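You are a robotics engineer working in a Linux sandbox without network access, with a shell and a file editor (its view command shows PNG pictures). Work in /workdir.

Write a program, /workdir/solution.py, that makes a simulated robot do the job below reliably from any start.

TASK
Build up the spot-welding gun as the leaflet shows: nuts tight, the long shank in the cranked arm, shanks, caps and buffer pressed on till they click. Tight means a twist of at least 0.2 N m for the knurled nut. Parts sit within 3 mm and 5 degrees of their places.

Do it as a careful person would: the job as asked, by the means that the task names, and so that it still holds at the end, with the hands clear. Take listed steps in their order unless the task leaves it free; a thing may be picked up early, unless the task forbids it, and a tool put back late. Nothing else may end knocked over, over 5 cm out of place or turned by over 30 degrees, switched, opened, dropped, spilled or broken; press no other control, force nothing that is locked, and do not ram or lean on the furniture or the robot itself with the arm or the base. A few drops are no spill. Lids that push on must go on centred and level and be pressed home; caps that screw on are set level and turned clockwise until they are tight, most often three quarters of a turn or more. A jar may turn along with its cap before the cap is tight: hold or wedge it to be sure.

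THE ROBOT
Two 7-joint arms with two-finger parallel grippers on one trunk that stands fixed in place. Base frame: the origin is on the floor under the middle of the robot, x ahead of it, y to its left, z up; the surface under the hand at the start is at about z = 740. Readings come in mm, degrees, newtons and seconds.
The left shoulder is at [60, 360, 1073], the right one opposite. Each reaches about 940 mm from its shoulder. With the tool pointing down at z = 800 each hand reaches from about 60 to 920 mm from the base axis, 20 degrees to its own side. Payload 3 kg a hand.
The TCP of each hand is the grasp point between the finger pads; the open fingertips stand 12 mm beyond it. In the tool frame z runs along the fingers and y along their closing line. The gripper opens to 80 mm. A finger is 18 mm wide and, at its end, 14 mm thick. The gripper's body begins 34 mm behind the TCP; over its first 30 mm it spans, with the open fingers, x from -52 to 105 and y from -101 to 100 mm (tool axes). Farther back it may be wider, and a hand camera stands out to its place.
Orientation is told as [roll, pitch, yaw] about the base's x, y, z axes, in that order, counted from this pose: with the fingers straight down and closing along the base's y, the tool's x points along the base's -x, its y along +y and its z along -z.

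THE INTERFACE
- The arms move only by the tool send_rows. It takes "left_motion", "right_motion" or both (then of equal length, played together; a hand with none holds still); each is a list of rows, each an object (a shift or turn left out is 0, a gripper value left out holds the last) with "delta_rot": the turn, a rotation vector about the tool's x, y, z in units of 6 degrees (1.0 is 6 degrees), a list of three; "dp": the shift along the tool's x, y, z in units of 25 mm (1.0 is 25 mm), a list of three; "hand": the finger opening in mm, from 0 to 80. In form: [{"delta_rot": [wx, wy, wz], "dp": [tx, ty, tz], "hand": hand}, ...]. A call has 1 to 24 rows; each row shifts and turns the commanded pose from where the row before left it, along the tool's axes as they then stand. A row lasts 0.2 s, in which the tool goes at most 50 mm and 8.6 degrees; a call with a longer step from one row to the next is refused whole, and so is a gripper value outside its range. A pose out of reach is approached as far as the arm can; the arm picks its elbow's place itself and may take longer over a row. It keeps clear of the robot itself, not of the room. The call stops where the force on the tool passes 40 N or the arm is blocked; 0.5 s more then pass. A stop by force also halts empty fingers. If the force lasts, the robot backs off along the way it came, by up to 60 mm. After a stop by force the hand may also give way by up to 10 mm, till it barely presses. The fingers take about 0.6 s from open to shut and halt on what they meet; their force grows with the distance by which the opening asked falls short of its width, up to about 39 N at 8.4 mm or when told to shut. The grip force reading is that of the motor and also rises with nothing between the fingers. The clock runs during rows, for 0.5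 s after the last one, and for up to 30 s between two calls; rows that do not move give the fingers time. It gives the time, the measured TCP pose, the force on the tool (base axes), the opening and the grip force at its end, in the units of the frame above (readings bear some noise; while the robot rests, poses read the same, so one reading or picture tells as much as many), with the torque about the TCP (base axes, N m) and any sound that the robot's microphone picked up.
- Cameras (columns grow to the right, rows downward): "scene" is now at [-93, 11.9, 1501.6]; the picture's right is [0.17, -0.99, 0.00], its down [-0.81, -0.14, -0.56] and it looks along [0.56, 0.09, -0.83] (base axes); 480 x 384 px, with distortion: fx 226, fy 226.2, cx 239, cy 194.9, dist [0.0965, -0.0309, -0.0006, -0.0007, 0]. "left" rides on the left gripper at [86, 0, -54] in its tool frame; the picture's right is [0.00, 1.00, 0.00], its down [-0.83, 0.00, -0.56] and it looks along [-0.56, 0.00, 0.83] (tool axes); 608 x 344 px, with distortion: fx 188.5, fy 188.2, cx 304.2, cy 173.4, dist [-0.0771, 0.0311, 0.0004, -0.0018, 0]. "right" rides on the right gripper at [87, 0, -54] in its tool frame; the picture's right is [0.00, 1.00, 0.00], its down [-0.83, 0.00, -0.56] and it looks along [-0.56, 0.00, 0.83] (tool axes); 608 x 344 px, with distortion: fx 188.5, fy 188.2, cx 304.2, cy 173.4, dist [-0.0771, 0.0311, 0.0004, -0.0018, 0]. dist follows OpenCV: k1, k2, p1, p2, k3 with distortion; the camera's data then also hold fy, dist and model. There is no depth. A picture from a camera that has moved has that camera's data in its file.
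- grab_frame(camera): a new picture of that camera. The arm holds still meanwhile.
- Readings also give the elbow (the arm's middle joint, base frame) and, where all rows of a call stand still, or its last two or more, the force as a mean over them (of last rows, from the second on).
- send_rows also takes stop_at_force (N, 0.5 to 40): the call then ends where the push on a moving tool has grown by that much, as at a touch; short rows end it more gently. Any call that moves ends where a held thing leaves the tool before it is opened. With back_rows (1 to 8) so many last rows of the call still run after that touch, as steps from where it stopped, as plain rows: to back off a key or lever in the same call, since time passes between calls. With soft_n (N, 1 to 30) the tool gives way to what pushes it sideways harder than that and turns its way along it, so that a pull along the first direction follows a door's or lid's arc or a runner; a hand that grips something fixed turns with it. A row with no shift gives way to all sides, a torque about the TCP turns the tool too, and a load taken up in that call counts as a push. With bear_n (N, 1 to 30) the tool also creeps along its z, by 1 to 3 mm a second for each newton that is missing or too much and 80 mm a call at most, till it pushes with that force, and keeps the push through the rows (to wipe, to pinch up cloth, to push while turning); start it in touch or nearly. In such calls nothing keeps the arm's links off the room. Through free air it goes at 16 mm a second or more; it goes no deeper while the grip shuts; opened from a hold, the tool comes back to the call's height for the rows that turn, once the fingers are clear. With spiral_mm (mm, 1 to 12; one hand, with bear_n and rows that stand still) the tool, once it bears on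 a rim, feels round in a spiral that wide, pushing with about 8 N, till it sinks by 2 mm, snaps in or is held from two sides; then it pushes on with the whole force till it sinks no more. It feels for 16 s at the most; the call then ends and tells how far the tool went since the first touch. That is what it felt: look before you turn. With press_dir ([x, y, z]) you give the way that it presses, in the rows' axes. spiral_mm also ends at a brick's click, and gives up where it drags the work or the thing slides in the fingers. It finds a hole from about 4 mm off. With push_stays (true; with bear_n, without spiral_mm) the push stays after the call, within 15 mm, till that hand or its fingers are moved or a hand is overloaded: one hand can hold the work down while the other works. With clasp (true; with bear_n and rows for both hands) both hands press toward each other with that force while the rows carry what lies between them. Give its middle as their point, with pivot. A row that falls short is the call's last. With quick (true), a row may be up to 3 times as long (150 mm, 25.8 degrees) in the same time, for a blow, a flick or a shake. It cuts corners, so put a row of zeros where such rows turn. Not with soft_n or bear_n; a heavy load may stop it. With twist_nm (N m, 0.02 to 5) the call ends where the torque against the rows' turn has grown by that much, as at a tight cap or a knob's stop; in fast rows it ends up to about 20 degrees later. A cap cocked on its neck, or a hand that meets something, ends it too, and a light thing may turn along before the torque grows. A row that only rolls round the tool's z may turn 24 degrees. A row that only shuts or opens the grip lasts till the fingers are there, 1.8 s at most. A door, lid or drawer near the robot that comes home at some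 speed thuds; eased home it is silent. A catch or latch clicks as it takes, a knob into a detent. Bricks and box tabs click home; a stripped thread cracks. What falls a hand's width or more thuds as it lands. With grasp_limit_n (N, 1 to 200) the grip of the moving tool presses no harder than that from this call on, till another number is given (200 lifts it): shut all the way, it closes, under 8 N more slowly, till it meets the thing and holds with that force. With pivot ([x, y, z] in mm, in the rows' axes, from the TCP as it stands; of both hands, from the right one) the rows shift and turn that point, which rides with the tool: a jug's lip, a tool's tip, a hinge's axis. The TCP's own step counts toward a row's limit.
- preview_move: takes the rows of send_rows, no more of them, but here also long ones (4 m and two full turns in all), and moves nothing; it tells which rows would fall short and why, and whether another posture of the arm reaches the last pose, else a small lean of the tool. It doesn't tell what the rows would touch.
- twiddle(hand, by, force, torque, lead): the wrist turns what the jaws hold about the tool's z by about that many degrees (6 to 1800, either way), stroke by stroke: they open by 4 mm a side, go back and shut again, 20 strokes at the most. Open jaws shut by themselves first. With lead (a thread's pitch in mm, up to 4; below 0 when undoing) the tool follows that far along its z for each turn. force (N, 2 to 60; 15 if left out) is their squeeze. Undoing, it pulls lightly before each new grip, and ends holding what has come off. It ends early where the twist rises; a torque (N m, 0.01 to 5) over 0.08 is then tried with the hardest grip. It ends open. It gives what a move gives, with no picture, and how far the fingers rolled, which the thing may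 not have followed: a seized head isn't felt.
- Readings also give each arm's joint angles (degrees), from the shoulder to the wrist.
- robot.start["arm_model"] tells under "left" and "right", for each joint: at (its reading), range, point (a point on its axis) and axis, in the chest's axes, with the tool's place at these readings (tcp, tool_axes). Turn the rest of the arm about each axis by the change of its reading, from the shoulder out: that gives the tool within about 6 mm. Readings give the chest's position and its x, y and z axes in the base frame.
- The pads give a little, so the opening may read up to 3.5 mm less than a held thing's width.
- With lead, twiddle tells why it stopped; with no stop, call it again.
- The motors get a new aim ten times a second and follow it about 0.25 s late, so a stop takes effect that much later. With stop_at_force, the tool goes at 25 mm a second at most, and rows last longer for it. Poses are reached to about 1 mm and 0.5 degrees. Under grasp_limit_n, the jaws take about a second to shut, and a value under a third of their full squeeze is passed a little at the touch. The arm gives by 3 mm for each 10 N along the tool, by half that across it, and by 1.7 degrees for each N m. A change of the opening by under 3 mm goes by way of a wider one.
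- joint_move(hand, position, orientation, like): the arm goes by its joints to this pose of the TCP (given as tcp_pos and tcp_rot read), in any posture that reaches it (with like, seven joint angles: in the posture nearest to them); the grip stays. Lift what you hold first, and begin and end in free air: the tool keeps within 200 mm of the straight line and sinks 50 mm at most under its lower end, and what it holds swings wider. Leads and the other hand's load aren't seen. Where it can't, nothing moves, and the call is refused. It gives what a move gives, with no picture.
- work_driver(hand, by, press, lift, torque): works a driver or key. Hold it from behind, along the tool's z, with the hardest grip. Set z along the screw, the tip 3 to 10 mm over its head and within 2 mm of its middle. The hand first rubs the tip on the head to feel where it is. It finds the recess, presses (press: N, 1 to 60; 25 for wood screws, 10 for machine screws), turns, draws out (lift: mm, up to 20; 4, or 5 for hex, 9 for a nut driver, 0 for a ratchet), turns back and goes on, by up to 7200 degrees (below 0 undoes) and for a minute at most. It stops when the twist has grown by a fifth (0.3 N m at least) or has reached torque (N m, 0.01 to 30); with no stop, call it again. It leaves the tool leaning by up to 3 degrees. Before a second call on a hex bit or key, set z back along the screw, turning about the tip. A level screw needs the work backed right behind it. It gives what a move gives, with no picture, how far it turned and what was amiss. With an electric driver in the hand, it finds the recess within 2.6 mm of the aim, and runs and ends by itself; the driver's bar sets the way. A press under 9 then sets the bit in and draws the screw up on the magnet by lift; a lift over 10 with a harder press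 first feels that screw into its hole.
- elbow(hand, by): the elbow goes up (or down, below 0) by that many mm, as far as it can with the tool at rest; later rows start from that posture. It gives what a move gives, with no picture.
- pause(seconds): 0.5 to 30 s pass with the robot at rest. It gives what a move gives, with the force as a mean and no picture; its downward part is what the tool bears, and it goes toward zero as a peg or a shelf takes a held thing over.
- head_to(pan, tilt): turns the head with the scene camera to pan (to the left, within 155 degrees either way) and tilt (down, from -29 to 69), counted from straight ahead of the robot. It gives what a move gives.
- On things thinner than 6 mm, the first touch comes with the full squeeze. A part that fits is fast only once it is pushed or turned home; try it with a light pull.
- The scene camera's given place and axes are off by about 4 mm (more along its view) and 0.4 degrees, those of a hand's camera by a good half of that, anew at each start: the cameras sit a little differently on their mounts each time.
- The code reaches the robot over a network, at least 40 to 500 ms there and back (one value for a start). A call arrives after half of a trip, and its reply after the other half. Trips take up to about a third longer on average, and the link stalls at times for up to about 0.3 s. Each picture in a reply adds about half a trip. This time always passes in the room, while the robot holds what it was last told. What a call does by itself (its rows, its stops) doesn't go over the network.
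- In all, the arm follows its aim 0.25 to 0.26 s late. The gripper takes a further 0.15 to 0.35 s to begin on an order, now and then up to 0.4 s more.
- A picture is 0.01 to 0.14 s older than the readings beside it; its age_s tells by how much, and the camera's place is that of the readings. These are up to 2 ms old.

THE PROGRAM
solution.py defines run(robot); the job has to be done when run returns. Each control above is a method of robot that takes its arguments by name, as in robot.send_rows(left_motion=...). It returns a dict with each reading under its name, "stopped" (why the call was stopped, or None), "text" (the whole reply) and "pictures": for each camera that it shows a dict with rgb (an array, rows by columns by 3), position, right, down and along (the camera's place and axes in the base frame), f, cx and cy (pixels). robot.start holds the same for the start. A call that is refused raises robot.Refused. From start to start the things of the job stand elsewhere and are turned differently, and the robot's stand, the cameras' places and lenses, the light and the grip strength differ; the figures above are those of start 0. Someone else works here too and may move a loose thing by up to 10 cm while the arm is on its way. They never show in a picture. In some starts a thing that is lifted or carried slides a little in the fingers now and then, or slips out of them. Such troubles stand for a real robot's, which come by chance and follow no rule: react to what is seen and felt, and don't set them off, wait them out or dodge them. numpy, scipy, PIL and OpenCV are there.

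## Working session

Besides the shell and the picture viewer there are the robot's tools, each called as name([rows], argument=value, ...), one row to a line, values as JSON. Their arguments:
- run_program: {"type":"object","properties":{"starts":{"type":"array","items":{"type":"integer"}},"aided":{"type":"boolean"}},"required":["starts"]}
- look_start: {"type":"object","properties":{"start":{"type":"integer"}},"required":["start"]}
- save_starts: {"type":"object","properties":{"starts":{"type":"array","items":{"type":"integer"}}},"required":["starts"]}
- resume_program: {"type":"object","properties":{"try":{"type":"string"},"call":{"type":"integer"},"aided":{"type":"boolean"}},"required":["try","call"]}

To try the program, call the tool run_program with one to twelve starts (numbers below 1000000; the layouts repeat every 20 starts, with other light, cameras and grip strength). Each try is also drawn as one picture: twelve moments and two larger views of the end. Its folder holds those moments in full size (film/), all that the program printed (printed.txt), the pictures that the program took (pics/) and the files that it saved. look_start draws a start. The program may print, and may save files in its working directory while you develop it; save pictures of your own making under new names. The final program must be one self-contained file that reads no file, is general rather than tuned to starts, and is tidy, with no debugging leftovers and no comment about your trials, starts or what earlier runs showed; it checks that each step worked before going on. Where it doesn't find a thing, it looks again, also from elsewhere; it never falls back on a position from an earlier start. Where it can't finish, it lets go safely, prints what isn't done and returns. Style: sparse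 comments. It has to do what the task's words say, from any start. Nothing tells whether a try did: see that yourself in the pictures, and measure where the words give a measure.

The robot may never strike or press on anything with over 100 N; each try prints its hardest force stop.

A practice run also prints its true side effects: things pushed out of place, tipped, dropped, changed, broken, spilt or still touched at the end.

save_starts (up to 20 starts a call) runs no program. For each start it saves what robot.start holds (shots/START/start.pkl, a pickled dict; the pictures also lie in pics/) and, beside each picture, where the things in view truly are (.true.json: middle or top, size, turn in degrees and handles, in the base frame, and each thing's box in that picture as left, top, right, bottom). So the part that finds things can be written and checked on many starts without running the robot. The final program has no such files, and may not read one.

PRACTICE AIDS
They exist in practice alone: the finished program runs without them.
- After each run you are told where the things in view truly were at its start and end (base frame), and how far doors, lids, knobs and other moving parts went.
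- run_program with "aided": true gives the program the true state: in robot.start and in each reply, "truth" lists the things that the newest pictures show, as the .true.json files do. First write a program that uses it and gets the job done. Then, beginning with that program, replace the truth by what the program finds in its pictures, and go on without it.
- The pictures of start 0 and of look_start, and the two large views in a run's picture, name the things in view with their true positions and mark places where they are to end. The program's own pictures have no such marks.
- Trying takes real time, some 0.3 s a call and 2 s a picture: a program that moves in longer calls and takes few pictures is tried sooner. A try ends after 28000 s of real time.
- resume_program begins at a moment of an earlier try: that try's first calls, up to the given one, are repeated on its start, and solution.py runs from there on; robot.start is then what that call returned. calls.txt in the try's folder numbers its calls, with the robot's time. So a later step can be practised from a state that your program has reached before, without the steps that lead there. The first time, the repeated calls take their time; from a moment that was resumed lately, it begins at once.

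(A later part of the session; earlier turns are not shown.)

```bash
cd /workdir && ls && cat build.sh && wc -l src/*.py && cat src/a_geom.py src/b_model.py
```

```text
__pycache__
acc.py
acc2.py
ba.py
bak
build.sh
c1.py
c2.py
c3.py
cal0.pkl
com.py
com2.py
dev.py
dry.py
fake.py
fix.pkl
g1.py
g2.py
g3.py
g4.py
g5.py
hook.py
lay.py
lg.py
m.py
o0
o1
pics
plot.py
post.py
pr.py
prof.out
replay.out
replay.py
runs
shots
solution.py
sp.py
src
start0
sub.py
t.py
tl.py
top.py
tr.py
up.py
v
x1.py
x2.py
x3.py
x4.py
x5.py
x6.py
x7.py
xh.py
xlib.py
cat src/[a-y]_*.py > solution.py; [ "$1" = final ] || cat hook.py $1 >> solution.py; python -m py_compile solution.py && wc -l solution.py
  245 src/a_geom.py
  112 src/b_model.py
  181 src/c_view.py
  194 src/d_arm.py
  364 src/e_plan.py
   42 src/f_move.py
  107 src/g_find.py
  225 src/h_parts.py
   49 src/k_steps.py
  152 src/m_job.py
  127 src/n_hands.py
  330 src/p_fit.py
 2128 total
"""Builds up the spot-welding gun in the order of its leaflet. Lengths in mm, angles in degrees."""
import collections
import contextlib
import functools
import itertools
import math
import re
from types import SimpleNamespace

import cv2
import numpy as np
from scipy.spatial import ConvexHull
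from scipy.spatial.transform import Rotation

X, Y, Z = np.eye(3)
BENCH_LEVEL = 740


# ---------------------------------------------------------------- poses

def shift(*p):
    T = np.eye(4)
    T[:3, 3] = np.ravel(p)
    return T


def turn(axis, angle=1.0):
    T = np.eye(4)
    T[:3, :3] = Rotation.from_rotvec(np.radians(angle) * np.asarray(axis, float)).as_matrix()
    return T


def twist(v):
    return shift(v[:3]) @ turn(v[3:6])


def inv(T):
    out = np.eye(4)
    out[:3, :3] = T[:3, :3].T
    out[:3, 3] = -T[:3, :3].T @ T[:3, 3]
    return out


def apply(T, P):
    return np.asarray(P, float) @ T[:3, :3].T + T[:3, 3]


def rotvec(T):
    return np.degrees(Rotation.from_matrix(T[:3, :3]).as_rotvec())


def norm(v):
    return np.sqrt(np.einsum('...i,...i', v, v))


def unit(v):
    return v / np.maximum(norm(v), 1e-9)[..., None]


def sideways(v, axis):
    return v - (v @ axis) * axis


def angle_between(a, b):
    return np.degrees(np.arccos(np.clip(unit(a) @ unit(b), -1, 1)))


def heading(v):
    return np.degrees(np.arctan2(v[1], v[0]))


def wrap(a, period=360):
    return (a + period / 2) % period - period / 2


def turned_about(T, point, axis, angle=1.0):
    return shift(point) @ turn(axis, angle) @ shift(-np.asarray(point, float)) @ T


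def between(A, B, t):
    T = A @ turn(rotvec(inv(A) @ B), t)
    T[:3, 3] = (1 - t) * A[:3, 3] + t * B[:3, 3]
    return T


def apart(A, B):
    """How far two poses differ, with a degree counted as 2 mm."""
    return norm((A - B)[:3, 3]) + 2 * norm(rotvec(inv(A) @ B))


def level_grid(x0, x1, y0, y1, z, step):
    x, y = np.meshgrid(np.arange(x0, x1 + 1e-6, step), np.arange(y0, y1 + 1e-6, step), indexing='ij')
    return np.stack([x, y, np.full_like(x, z)], -1)


# ---------------------------------------------------------------- shapes made of convex solids

def circle(x, y, r, n=24):
    a = (np.arange(n) + 0.5) * 2 * np.pi / n
    return np.c_[x + r * np.cos(a), y + r * np.sin(a)]


def prism(outline, z0, z1):
    return np.vstack([np.c_[outline, np.full(len(outline), z)] for z in (z0, z1)])


def box(x0, x1, y0, y1, z0, z1, r=0):
    corners = itertools.product((x0 + r, x1 - r), (y0 + r, y1 - r))
    return prism(np.vstack([circle(x, y, r, 16) if r else [(x, y)] for x, y in corners]), z0, z1)


def post(x, y, r, z0, z1):
    return prism(circle(x, y, r), z0, z1)


def lathe(*profile):
    return np.vstack([np.c_[circle(0, 0, r), np.full(24, z)] for r, z in profile])


def rod(a, b, r):
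    a, b = np.array(a, float), np.array(b, float)
    w = unit(b - a)
    u = unit(np.cross(w, Z))
    ring = circle(0, 0, r) @ np.array([u, np.cross(w, u)])
    return np.vstack([a + ring, b + ring])


def hole(centre, r, facing=Z):
    """The rim of a bore, as points, tangents and the normal of the face around it."""
    u = unit(np.cross(facing, (0.3, 0.5, 0.7)))
    ring = circle(0, 0, 1, max(16, int(4 * r))) @ np.array([u, np.cross(facing, u)])
    return centre + r * ring, np.cross(facing, ring), np.tile(facing, (len(ring), 1))


def bore(x, y, r, z0, z1):
    return [hole((x, y, z1), r), hole((x, y, z0), r, -Z)]


def outline_mark(corners, spacing=2.5):
    corners = np.array(corners, float)
    P, T = [], []
    for a, b in zip(corners, np.roll(corners, -1, 0)):
        n = int(norm(b - a) / spacing)
        P.append(a + np.outer((np.arange(n) + 0.5) / n, b - a))
        T.append(np.tile(unit(b - a), (n, 1)))
    return np.vstack(P), np.vstack(T), np.tile(Z, (sum(map(len, P)), 1))


class Solid:
    """A convex hull with its face planes and points sampled along its edges."""

    def __init__(self, points, paint=None, spacing=2.0, edges=True):
        hull = ConvexHull(points)
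        self.paint = paint
        self.points = hull.points[hull.vertices]
        self.centre = (self.points.min(0) + self.points.max(0)) / 2
        self.radius = norm(self.points - self.centre).max()
        self.planes = np.unique(hull.equations.round(5), axis=0)
        normals, rows = hull.equations[:, :3], []
        for i, k in itertools.product(range(len(normals)), range(3)):
            j = hull.neighbors[i, k]
            if j > i and normals[i] @ normals[j] < 0.9999:
                a, b = hull.points[np.delete(hull.simplices[i], k)]
                n = max(1, round(norm(b - a) / spacing))
                rest = np.tile(np.r_[unit(b - a), normals[i], normals[j]], (n, 1))
                rows.append(np.c_[a + np.outer((np.arange(n) + 0.5) / n, b - a), rest])
        self.edges = np.vstack(rows)[:None if edges else 0]

    def distance(self, P):
        """Signed distance; outside near a corner it is on the short side."""
        return (self.planes[:, :3] @ np.reshape(P, (-1, 3)).T + self.planes[:, 3:]).max(0)

    def entry(self, eye, rays):
        """How far each ray from the eye goes before it enters the solid."""
        to_centre = self.centre - eye
        near = np.flatnonzero(rays @ to_centre > np.sqrt(max(to_centre @ to_centre - self.radius ** 2, 0)))
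        slope = self.planes[:, :3] @ rays[near].T + 1e-12
        cut = -(self.planes[:, :3] @ eye + self.planes[:, 3] + 0.15)[:, None] / slope
        enter, leave = np.where(slope < 0, cut, 0).max(0), np.where(slope > 0, cut, np.inf).min(0)
        out = np.full(len(rays), np.inf)
        out[near] = np.where(enter < leave, enter, np.inf)
        return out


class Shape:
    def __init__(self, solids, marks=()):
        self.solids = solids
        rows = []
        for s in solids:
            keep = np.ones(len(s.edges), bool)
            for other in solids:
                if other is not s:
                    keep &= other.distance(s.edges[:, :3]) > 0.05
            rows.append(s.edges[keep])
        rows += [np.c_[P, T, N, N] for P, T, N in marks]
        self.P, self.T, self.N1, self.N2 = np.split(np.vstack(rows), 4, axis=1)
        facets = (self.N1 * self.N2).sum(1)
        self.crease = (facets < 0.6) | (facets > 0.99995)
        self.points = np.vstack([s.points for s in solids])
        self.centre = (self.points.min(0) + self.points.max(0)) / 2
        self.radius = norm(self.points - self.centre).max()

    def distance(self, P):
        return np.min([s.distance(P) for s in self.solids], 0)

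    def blocks(self, eye, P):
        rays = unit(P - eye)
        return np.min([s.entry(eye, rays) for s in self.solids], 0) < norm(P - eye)

    def visible_edges(self, eye):
        sight = eye - self.P
        front1, front2 = (np.einsum('ij,ij->i', N, sight) > 0 for N in (self.N1, self.N2))
        index = np.flatnonzero((front1 != front2) | (self.crease & front1))
        return index[~self.blocks(eye, self.P[index])]


class Bulk:
    """Placed convex solids, stacked for quick clearance tests."""

    def __init__(self, placed):
        self.corners = [np.c_[apply(T, s.points), np.ones(len(s.points))] for s, T in placed]
        self.faces = [s.planes @ inv(T) for s, T in placed]
        self.centres = np.array([T @ (*s.centre, 1) for s, T in placed])
        self.radii = np.array([s.radius for s, _ in placed])
        self.points, self.planes = np.vstack(self.corners), np.vstack(self.faces)
        self.first_plane = np.cumsum([0] + [len(f) for f in self.faces[:-1]])

    def ball_gaps(self, other, T):
        return np.maximum.reduceat(other.centres @ (self.planes @ T).T, self.first_plane, 1) - other.radii[:, None]

    def clearance(self, other, T):
        """A lower bound on the distance to the other bulk at the pose T, up to 25."""
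        back, least = inv(T), 25.0
        bounds = np.maximum(self.ball_gaps(other, T).T, other.ball_gaps(self, back))
        for k in np.argsort(bounds, None):
            i, j = divmod(k, len(other.radii))
            if bounds[i, j] >= least or least < -4:
                break
            gap = (other.corners[j] @ (self.faces[i] @ T).T).min(0).max()
            if gap < least:
                least = min(least, max(gap, (self.corners[i] @ (other.faces[j] @ back).T).min(0).max()))
        return least

    def lowest(self, T):
        return float((self.points @ T[2]).min())


# ---------------------------------------------------------------- the things on the bench
# Gun frame: origin on the bench under the pivot post, x toward the transformer, y toward the cylinder.
# Each part goes to its place along its own -z.

STUDS = {'clamp': (-6, -100, 81), 'pivot': (0, 0, 86), 'post': (64, 0, 86), 'terminal': (38, -54, 75)}
CRANK_STUD = (-59.5, 32)
LINK = (8, 62)
FAR_LUG = (-97.7, 85.9)
PEG = (-44, 67)

GUN = Shape([
    Solid(box(-145.5, 169.5, -122, 87, 0, 9), 'steel'),
    Solid(box(-62, 165.5, -117, 83.2, 8, 20.5, 10), 'steel'),
    Solid(box(84, 161, -114, -36, 19, 72, 4), 'steel', edges=False),
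    Solid(box(-40, 84.5, -113, -87.3, 19, 35), 'copper'),
    Solid(box(25, 84.5, -66.8, -41.3, 19, 55), 'copper'),
    Solid(box(-50, -34.2, -57.8, -40.2, 19, 55.3), 'white'),
    Solid(box(-135.9, -120.1, -109, -91.2, 8, 37.3), 'white'),
    Solid(box(-135.9, -120.1, 27, 44.8, 8, 37.3), 'white'),
    Solid(post(*LINK, 10.7, 35, 44.3), 'steel'),
    Solid(rod((17, 62, 39), (60, 62, 39), 4), 'steel', edges=False),
    Solid(box(59, 161, 44, 80, 19, 61), 'black', edges=False),
    *[Solid(post(x, 0, 14.7, 19, 29.8), 'steel') for x in (0, 64)],
    *[Solid(post(x, 0, 6, 29, 71), 'steel') for x in (0, 64)],
    *[Solid(post(x, y, 3.8, 31, z), 'steel', edges=False) for x, y, z in STUDS.values()],
    *[Solid(post(x, -100, 3, 31, 66), 'steel', edges=False) for x in (-28, 16)],
    Solid(post(*PEG, 3, 19, 47.5), 'steel', edges=False),
    *[Solid(post(-133.5, y, 7, 8, 14), 'steel', edges=False) for y in (-61, -1)],
], [outline_mark([(100.8, -93.9, 72.8), (147, -93.9, 72.8), (147, -53.8, 72.8), (100.8, -53.8, 72.8)]),
    hole((*LINK, 44.3), 4.7)])

CRADLES = (-72, -24, 24, 72)
TRAY = Shape([
    Solid(box(-95, 95, -94, 94, 0, 8), 'white'),
    *[Solid(box(x + dx - 1.2, x + dx + 1.2, -84, -37, 7, 11), 'steel', edges=False) for x in CRADLES for dx in (-7, 7)],
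    *[Solid(post(x, y, r, 7, z), 'steel', edges=False) for x, y, r, z in
      ((-67, 66, 5.5, 20), (-67, 66, 9, 15), (0, 66, 5.5, 24), (67, 66, 5, 24), (-67, 4, 3.5, 20), (67, 4, 3, 14), (0, 4, 7, 28))],
])

LEAFLET = Shape([Solid([(x, y, z) for x in (-212, 212) for y, z in ((0, 0), (162, 263), (230, 0))])])


def bush_shape(flange, body, bore_r, height):
    return Shape([Solid(post(0, 0, flange, height - 4, height), 'copper'), Solid(post(0, 0, body, 0, height - 3), 'copper')],
                 bore(0, 0, bore_r, 0, height))


def shank_shape(body):
    return Shape([Solid(lathe((4.3, 0), (5.5, 2), (5.6, 16)), 'copper'), Solid(post(0, 0, 8, 15.3, 15.3 + body), 'copper'),
                  Solid(lathe((5.5, 15 + body), (5.4, 21 + body), (4.3, 22.7 + body)), 'copper')])


def three_holes(height):
    return [rim for x, r in ((-22, 3.8), (0, 5), (22, 3.8)) for rim in bore(x, 0, r, 0, height)]


def shunt_shape():
    path = [(-33, 0), (-55, 0), (-70, 1.5), (-82.5, 6), (-91.5, 14.5), (-96.5, 27), (-97.7, 40), (-97.7, 53)]
    solids = [box(-23, 11.7, -10.8, 10.8, 0, 4.2, 3), box(-108.5, -86.9, 62.9, 97.6, 0, 4.2, 3),
              rod((-19, 0, 7), (-33.5, 0, 7), 7.3), rod((-97.7, 67, 7), (-97.7, 52.5, 7), 7.3)]
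    for a, b in zip(np.array(path), path[1:]):
        solids.append(rod((*(a - unit(b - a)), 7), (*(b + unit(b - a)), 7), 6.7))
    return Shape([Solid(s, 'copper') for s in solids], bore(0, 0, 4.8, 0, 4.2) + bore(*FAR_LUG, 4.8, 0, 4.2))


SHAPES = {
    'straight arm': Shape([Solid(box(-32.7, 32.7, -12, 12, 0, 20, 2.5), 'copper'),
                           Solid(rod((-157, 0, 10), (-32, 0, 10), 8), 'copper'),
                           Solid(box(-180, -156.4, -12, 12, 0, 20), 'copper')],
                          three_holes(20) + [hole((-168.2, 12, 10), 6, Y)]),
    'clamp plate': Shape([Solid(box(-33, 33, -12, 12, 0, 10, 2.5), 'black')], three_holes(10)),
    'nut': Shape([Solid(post(0, 0, 12.6, 5, 14.6), 'brass'), Solid(post(0, 0, 8, 0, 6), 'brass')], bore(0, 0, 4.9, 0, 14.6)),
    'buffer': Shape([Solid(lathe((9, 0), (9, 17), (7, 19)), 'black')], [hole((0, 0, 0), 3.6, -Z), hole((0, 0, 19), 7)]),
    'washer': Shape([Solid(post(0, 0, 17, 0, 4.8), 'copper')], bore(0, 0, 6.8, 0, 4.8)),
    'sleeve': Shape([Solid(post(0, 0, 9.8, 0, 30), 'grey')], bore(0, 0, 6.6, 0, 30)),
    'cranked arm': Shape([Solid(prism(np.vstack([circle(0, 0, 18.7), circle(-64.8, 36, 14)]), 0, 20), 'silver'),
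                          Solid(prism(np.vstack([circle(0, 0, 12.4), circle(*LINK, 12.4)]), 10, 20), 'silver'),
                          Solid(rod((-163, 36, 10), (-66, 36, 10), 8), 'copper'),
                          Solid(box(-186, -162.4, 24, 48, 0, 20), 'copper'),
                          Solid(post(*CRANK_STUD, 3.8, 19, 40), 'steel')],
                         bore(0, 0, 9.6, 0, 20) + bore(*LINK, 6.5, 10, 20) + [hole((-174.2, 24, 10), 6, -Y)]),
    'large bush': bush_shape(15, 8.7, 6.4, 24),
    'small bush': bush_shape(10, 5.7, 4.5, 14),
    'pin': Shape([Solid(post(0, 0, 9, 27.5, 38), 'red'), Solid(post(0, 0, 3.9, 0, 28), 'steel')]),
    'side plate': Shape([Solid(prism(np.vstack([circle(-32, 0, 16), circle(32, 0, 16)]), 0, 9.8), 'green')],
                        bore(-32, 0, 6.5, 0, 9.8) + bore(32, 0, 6.5, 0, 9.8)),
    'shunt': shunt_shape(),
    'short shank': shank_shape(14.6),
    'long shank': shank_shape(28.6),
    'cap': Shape([Solid(lathe((8, 0), (8, 13), (7.4, 16.5), (5.8, 19.7), (3, 22.3)), 'copper')], [hole((0, 0, 0), 5.8, -Z)]),
}


def finger_solids(gap):
    solids = []
    for side in (-1, 1):
        def section(half, inner, outer, z):
            return [(x, side * (gap / 2 + y), z) for x in (-half, half) for y in (inner, outer)]
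        solids.append(section(9, 0, 14, 12) + section(9, 0, 15, -5))
        solids.append(section(9, 6, 15, -4) + section(10.5, 12, 27, -30) + section(10.5, 12, 27, -35))
        solids.append(section(10.5, 0, 27, -26) + section(10.5, 0, 27, -35))
    return [Solid(np.array(s, float), edges=False) for s in solids]


HAND_BODY = [Solid(s, edges=False) for s in (
    np.vstack([box(-19, 19, -90, 90, -35, -34), box(-24, 24, -103, 103, -55, -50), box(-32, 32, -103, 103, -130, -100)]),
    box(-54, -20, -22, 22, -92, -37),
    np.array([(x, y, z) for y in (-24, 24) for x, z in ((20, -80), (20, -110), (74, -50), (92, -42), (113, -74), (95, -100))]),
    post(0, 0, 62, -300, -125),
)]
```

```bash
cd /workdir && cat src/c_view.py src/d_arm.py
```

```text
# ---------------------------------------------------------------- pictures and model fitting

PAINTS = [None, 'bench', 'steel', 'white', 'silver', 'grey', 'black', 'copper', 'brass', 'red', 'green']


@functools.cache
def lens_rays(size, f, c, dist):
    """The direction of every second pixel, in the camera's frame."""
    uv = np.stack(np.meshgrid(np.arange(0.5, size[0], 2), np.arange(0.5, size[1], 2)), -1).reshape(-1, 1, 2)
    K = np.array([[f[0], 0, c[0]], [0, f[1], c[1]], [0, 0, 1]])
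    xy = cv2.undistortPointsIter(uv, K, np.array(dist), None, None, (3, 30, 1e-6))[:, 0]
    return unit(np.c_[xy, np.ones(len(xy))])


class View:
    """A picture with its camera. `mount` corrects the camera's given pose."""

    def __init__(self, pic, mount=None, masks=()):
        self.img = cv2.GaussianBlur(np.asarray(pic['rgb'], np.float32), (0, 0), 0.6)
        self.size = np.array(self.img.shape[1::-1])
        self.f = np.array([pic['f'], pic.get('fy', pic['f'])], float)
        self.c = np.array([pic['cx'], pic['cy']], float)
        self.dist = np.array(pic.get('dist', np.zeros(5)), float)
        u, _, v = np.linalg.svd(np.array([pic['right'], pic['down'], pic['along']], float).T)
        self.given = shift(pic['position'])
        self.given[:3, :3] = u @ v
        self.T = self.given if mount is None else self.given @ mount
        self.masks = list(masks)
        self.balance = self.depth = self.expected = None

    @property
    def eye(self):
        return self.T[:3, 3]

    def pixels(self, C):
        """Pixels of points given in the camera's frame."""
        depth = np.maximum(C[..., 2], 0.2 * norm(C))
        k1, k2, p1, p2, k3 = self.dist.tolist()
        x, y = C[..., 0] / depth, C[..., 1] / depth
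        r2 = np.minimum(x * x + y * y, 4.5)
        g = 1 + r2 * (k1 + r2 * (k2 + r2 * k3)) + 2 * (p1 * y + p2 * x)
        return np.stack([(x * g + p2 * r2) * self.f[0] + self.c[0], (y * g + p1 * r2) * self.f[1] + self.c[1]], -1)

    def project(self, P):
        return self.pixels(apply(inv(self.T), P))

    def expect(self, things):
        """Draws the known things, to tell for each pixel how far off they are and of what paint."""
        rays = lens_rays(*map(tuple, (self.size, self.f, self.c, self.dist)))
        depth = (BENCH_LEVEL - self.eye[2]) / np.minimum(rays @ self.T[2, :3], -0.01)
        paint = np.full(len(rays), PAINTS.index('bench'), np.uint8)
        for shape, T in self.masks + list(things):
            seat = inv(T) @ self.T
            to_centre = apply(inv(seat), shape.centre)
            near = np.flatnonzero(rays @ to_centre > np.sqrt(max(to_centre @ to_centre - shape.radius ** 2, 0))
                                  - 1e3 * (norm(to_centre) < shape.radius))
            turned = rays[near] @ seat[:3, :3].T
            for solid in shape.solids:
                entry = solid.entry(seat[:3, 3], turned)
                paint[near[entry < depth[near]]] = PAINTS.index(solid.paint)
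                depth[near] = np.minimum(depth[near], entry)
        self.depth, self.expected = (cv2.resize(a.reshape(self.size[1] // 2, -1), self.size, interpolation=cv2.INTER_NEAREST)
                                     for a in (depth.astype(np.float32), paint))
        return self

    def window(self, low, high):
        cut = np.s_[low[1]:high[1], low[0]:high[0]]
        return SimpleNamespace(img=self.img[cut], depth=self.depth[cut], expected=self.expected[cut], balance=self.balance)

    def sample(self, uv, img=None):
        uv = np.asarray(uv, np.float32)
        img = self.img if img is None else img
        count = uv.size // 2
        flat = np.resize(uv, (count // 1024 + 1, min(count + 1, 1024), 2))
        out = cv2.remap(img, flat, None, cv2.INTER_LINEAR, borderMode=cv2.BORDER_REPLICATE)
        return out.reshape((-1,) + img.shape[2:])[:count].reshape(uv.shape[:-1] + img.shape[2:])

    def holds(self, uv, border=3):
        inside = (uv > border) & (uv < self.size - 1 - border)
        return inside[..., 0] & inside[..., 1]

    def sees(self, P, others=(), border=3):
        """Which points lie in the picture with none of the (shape, pose) pairs in front of them."""
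        uv = self.project(P)
        ok = self.holds(uv, border) & ((P - self.eye) @ self.T[:3, 2] > 10)
        if self.depth is not None:
            ok &= norm(P - self.eye) < self.sample(uv, self.depth) + 4
        for shape, T in list(others) + (self.masks if self.depth is None else []):
            if ok.any():
                back = inv(T)
                ok[ok] = ~shape.blocks(apply(back, self.eye), apply(back, P[ok]))
        return ok

    def edge_profiles(self, P, T, reach):
        """Colour contrast across the model's edges, at half-pixel steps out to +-reach."""
        uv = self.project(P)
        along = unit(self.project(P + 0.2 * T) - uv)
        across = along[:, ::-1] * (1, -1)
        steps = np.arange(-2 * reach - 2, 2 * reach + 3) / 2
        line = uv[:, None] + steps[:, None] * across[:, None]
        colour = np.mean([self.sample(line + k * along[:, None]) for k in (-1, 0, 1)], 0)
        slope = norm(colour[:, 2:] - colour[:, :-2])
        return uv, across, steps[1:-1], slope, slope / (norm(colour.mean(1))[:, None] + 40)

    def find_edges(self, P, T, reach):
        """For each model edge point: the pixel of the likeliest picture edge, its normal and a weight."""
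        uv, across, steps, slope, contrast = self.edge_profiles(P, T, reach)
        peak = (slope[:, 1:-1] >= slope[:, :-2]) & (slope[:, 1:-1] > slope[:, 2:])
        strength = contrast[:, 1:-1] / (contrast[:, 1:-1] + 0.12) * peak
        k = (strength * np.exp(-0.5 * (steps[1:-1] / reach) ** 2)).argmax(1)
        i = np.arange(len(P))
        a, b, c = slope[i, k], slope[i, k + 1], slope[i, k + 2]
        offset = steps[k + 1] + 0.25 * np.clip((a - c) / np.minimum(a - 2 * b + c, -1e-6), -1, 1)
        return uv + offset[:, None] * across, across, np.maximum(strength[i, k] - 0.1, 0)


def seen_edges(view, shape, T, others=(), most=350):
    index = shape.visible_edges(apply(inv(T), view.eye))
    index = index[view.sees(apply(T, shape.P[index]), others)]
    return index[np.linspace(0, len(index) - 1, min(most, len(index))).astype(int)]


def align(scene, spread, reaches, others=()):
    """Fits parameters so that model edges fall on picture edges.

    scene(x) lists (view, camera pose, shape, pose); spread is the prior's width for each parameter.
    """
    x = np.zeros(len(spread))
    prior = np.diag(1 / np.asarray(spread, float) ** 2)
    for reach in reaches:
        found = []
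        for view, camera, shape, T in scene(x):
            view.T = camera
            index = seen_edges(view, shape, T, others)
            edges = len(index) and view.find_edges(apply(T, shape.P[index]), shape.T[index] @ T[:3, :3].T, reach)
            found.append((index, edges))
        if sum(len(index) for index, _ in found) < 10:
            break

        def misfit(x):
            return np.concatenate([((view.pixels(apply(inv(camera) @ T, shape.P[index])) - e[0]) * e[1]).sum(1)
                                   for (view, camera, shape, T), (index, e) in zip(scene(x), found) if e])

        weight = np.concatenate([e[2] for _, e in found if e])
        r = misfit(x)
        J = np.transpose([(misfit(x + 0.01 * d) - r) / 0.01 for d in np.eye(len(x))])
        step = np.zeros(len(x))
        for _ in range(6):
            w = weight / (1 + ((r + J @ step) / (0.3 * reach)) ** 2)
            step = -np.linalg.solve(J.T @ (J * w[:, None]) + prior, J.T @ (w * r) + prior @ x)
        x = x + step
    return x


def fit(views, shape, T, spread, reaches=(4, 3, 2, 1.5, 1.5), others=(), about=None):
    """Refines a pose. spread: the doubt in x, y, z and in the turns about them; 0 keeps one fixed."""
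    spread = np.asarray(spread, float)
    free = np.flatnonzero(spread)
    frame = shift(apply(T, shape.centre)) if about is None else about
    local = inv(frame) @ T

    def posed(x):
        v = np.zeros(6)
        v[free] = x
        return frame @ twist(v) @ local

    return posed(align(lambda x: [(v, v.T, shape, posed(x)) for v in views], spread[free], reaches, others))


def edge_score(views, shape, T, others=()):
    """The share of the model's edges that the pictures confirm, and how many were in sight."""
    hits = []
    for view in views:
        index = seen_edges(view, shape, T, others)
        if len(index):
            P = apply(T, shape.P[index])
            uv, across, weight = view.find_edges(P, shape.T[index] @ T[:3, :3].T, 2)
            hits.append(np.minimum(weight / 0.25, 1) * np.exp(-(norm(uv - view.project(P)) / 0.9) ** 2))
    return (np.concatenate(hits).mean(), sum(map(len, hits))) if hits else (0.0, 0)


# ---------------------------------------------------------------- the arms

DOWN = turn(Y, 180)
CAMERA = np.array([86.0, 0, -54])
SIGHT = np.array([-0.37, 0, 0.93])


def tool_pose(position, yaw=0, pitch=0, roll=0):
    return shift(position) @ turn(Z, yaw) @ turn(X, roll) @ turn(Y, pitch) @ DOWN


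@functools.cache
def hand_shape(gap):
    return Shape(finger_solids(gap) + HAND_BODY[:1])


@functools.cache
def hand_bulk(gap):
    return Bulk([(s, np.eye(4)) for s in (finger_solids(gap) if gap is not None else []) + HAND_BODY])


def eased(pose, step):
    """Poses along a way, slow at both ends and at most a step or 8 degrees apart."""
    probe = [pose(t) for t in np.linspace(0, 1, 9)]
    steps = [inv(a) @ b for a, b in zip(probe, probe[1:])]
    n = int(8 * max(max(norm(s[:3, 3]) / step, norm(rotvec(s)) / 8) for s in steps)) + 1
    shares = np.cumsum([0.5] + [1] * (n - 1) + [0.5]) / n if n > 1 else [1]
    return [pose(t) for t in shares]


def straight(A, B, step):
    return eased(lambda t: between(A, B, t), step)


class Arm:
    def __init__(self, robot, name, sounds):
        self.robot, self.name, self.sounds = robot, name, sounds
        self.side = 1 if name == 'left' else -1
        self.shoulder = np.array(robot.start['chest position']) + (60, 360 * self.side, 0)
        self.mount, self.bias = np.eye(4), np.zeros(3)
        self.offsets = []
        self.balance = None
        self.parked = False
        self.load = None
        self.mishaps = []
        self.note(robot.start)
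        self.aim = self.pose

    def note(self, reply):
        self.reply = reply
        self.pose = shift(reply[self.name + '_tcp_pos'] + self.bias)
        self.pose[:3, :3] = Rotation.from_euler('xyz', reply[self.name + '_tcp_rot'], degrees=True).as_matrix() @ DOWN[:3, :3]
        self.gap = reply[self.name + '_finger_gap']
        self.force = np.array(reply[self.name + '_force'])
        self.joints = np.array(reply[self.name + '_joint angles'])
        self.sounds += re.findall('snap|pop', str(reply.get('heard')))
        return reply

    @property
    def lost_load(self):
        return self.load is not None and self.gap < self.load.width - 5

    def rebase(self, offset, views):
        """Shifts this arm's readings, so that both arms agree on where things are."""
        self.bias = self.bias + offset
        self.aim, self.pose = shift(offset) @ self.aim, shift(offset) @ self.pose
        for view in views:
            view.T, view.tool = shift(offset) @ view.T, shift(offset) @ view.tool
            view.masks = [(shape, view.tool) for shape, _ in view.masks]

    def call(self, control, **arguments):
        self.note(getattr(self.robot, control)(hand=self.name, **arguments))
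        self.aim = self.pose
        return self.reply

    def posture(self, T):
        """With the elbow up: the wrist's distance from the shoulder, its level part, and the hand's bend and roll."""
        ahead, side, axis = T[:3, :3].T
        flange = T[:3, 3] - 207 * axis - self.shoulder
        forearm, rounds = flange * (1, 1, 0), []
        for _ in range(3):
            back = forearm @ axis * axis - forearm
            back /= math.hypot(*back, 1e-6)
            x, y, z = (flange + 88 * back).tolist()
            distance, level = math.hypot(x, y, z), math.hypot(x, y, 1e-6)
            d = min(max(distance, 70), 719)
            dip = math.acos((d * d + 392.8 ** 2 - 326.6 ** 2) / (2 * d * 392.8)) + 0.211 - math.atan2(z, level)
            forearm = np.array([math.cos(dip) * x / level, math.cos(dip) * y / level, -math.sin(dip)])
            rounds.append((level, math.degrees(-forearm @ back)))
        return distance, *rounds[0], wrap(math.degrees(math.atan2(side @ back, ahead @ back)) + 45 * self.side) - 45 * self.side

    def strain(self, T):
        """0 for an easy pose, up to 1 at the limits of the arm; above 1 it is out of reach."""
        distance, level, bend, roll = self.posture(T)
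        return max(0, (distance - 620) / 82, (290 - level) / 72, (8 - bend) / 22, (abs(roll + 45 * self.side) - 110) / 38)

    def awkwardness(self, T):
        """A cost for a rolled wrist, and for poses like those in which something went wrong before."""
        alike = sum(norm(T[:3, 3] - M[:3, 3]) < 20 and np.trace(T[:3, :3].T @ M[:3, :3]) > 2.8 for M in self.mishaps)
        return 0.3 * (self.posture(T)[3] / 90) ** 2 + 3 * alike

    def polar(self, T):
        """Radius and heading from the shoulder, and the hand's yaw, counted so that the wrist can follow it."""
        d = T[:3, 3] - self.shoulder
        yaw = heading(T[:3, 1]) - 90
        return np.array([norm(d[:2]), heading(d), heading(d) + wrap(yaw - heading(d) + 45 * self.side) - 45 * self.side])

    def arc(self, A, B, inward=0):
        """The tool's poses on a swing about the shoulder, as a function of the share of the way."""
        a, b = self.polar(A), self.polar(B)
        A0, B0 = turn(Z, -a[2]) @ A, turn(Z, -b[2]) @ B

        def pose(t):
            radius, bearing, yaw = a + t * (b - a) - (inward * np.sin(np.pi * t), 0, 0)
            T = turn(Z, yaw) @ between(A0, B0, t)
            T[:2, 3] = apply(turn(Z, bearing), radius * X)[:2] + self.shoulder[:2]
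            return T
        return pose

    def send(self, path, gap=None, **options):
        """Plays one row for each tool pose of the path, and tells whether the hand followed to the end."""
        for i in range(0, len(path), 24):
            rows = []
            for T in path[i:i + 24]:
                step = inv(self.aim) @ T
                rows.append({'dp': (step[:3, 3] / 25).round(5).tolist(), 'delta_rot': (rotvec(step) / 6).round(5).tolist()})
                if gap is not None:
                    rows[-1]['hand'] = float(np.clip(gap, 0, 80))
                self.aim = T
            self.note(self.robot.send_rows(**{self.name + '_motion': rows}, **options))
            if self.reply['stopped'] or apart(self.aim, self.pose) > 16:
                self.aim = self.pose
                return False
        # Rows are relative, so the reckoned command has to be kept near the readings.
        if 'twist_nm' not in options:
            self.aim = between(self.aim, self.pose, 1 if apart(self.aim, self.pose) > 5 else 0.35)
        return True

    def line(self, goal, step=30, gap=None, **options):
        return self.send(straight(self.aim, goal, step), gap, **options)

    def nudge(self, offset, **options):
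        return self.line(shift(offset) @ self.aim, **options)

    def inch(self, *offsets):
        """Makes a short step for each offset, rests, and gives the mean force at rest."""
        path = [shift(offset) @ self.aim for offset in np.cumsum(offsets or [0 * Z], 0)]
        self.send(path + 2 * path[-1:])
        return self.force

    def ease(self, rest, within=2):
        """Gives way till the force is about what it was at rest."""
        for _ in range(6):
            if norm(self.force - rest) > within:
                self.inch(np.clip(0.17 * (self.force - rest), -3, 3))

    def feel(self, offset, force=5, pace=3):
        """Goes by the offset or up to a touch, and tells how much of the way is left. A touch has to recur to count."""
        goal = shift(offset) @ self.aim
        for _ in range(4):
            before = self.pose[:3, 3]
            if self.line(goal, pace, stop_at_force=force):
                return 0
            left = (goal[:3, 3] - self.pose[:3, 3]) @ unit(np.asarray(offset, float))
            if left < 1.5 or norm(self.pose[:3, 3] - before) < 2:
                break
        return left

    def settle(self, goal, within=0.4, point=(0, 0, 0), axis=Z):
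        """Steps on until the readings, not only the command, put the tool's point at the goal across the axis."""
        for _ in range(6):
            error, angle = apply(goal, point) - apply(self.pose, point), rotvec(goal @ inv(self.pose))
            if norm(error - 0.7 * (error @ axis) * axis) < within and norm(angle) < within:
                break
            self.line(shift(0.7 * error) @ turned_about(self.aim, apply(self.aim, point), angle, 0.7))

    def grip(self, gap):
        for _ in range(3):
            if self.send([self.aim] * 2, gap) or self.gap > gap - 2 > 0:
                break

    def look(self):
        pic = self.robot.grab_frame(camera=self.name)['pictures'][self.name]
        view = View({**pic, 'position': pic['position'] + self.bias}, self.mount)
        self.offsets.append(inv(view.given) @ self.pose)
        # The camera's place is steadier than the tool's reading, so the tool's pose is taken from it.
        offset = shift(np.median([T[:3, 3] for T in self.offsets], 0))
        offset[:3, :3] = Rotation.from_matrix([T[:3, :3] for T in self.offsets]).mean().as_matrix()
        view.tool = view.given @ offset
        view.masks = [(hand_shape(round(self.gap) + 1), view.tool)]
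        view.arm, view.balance = self, self.balance
        return view
```

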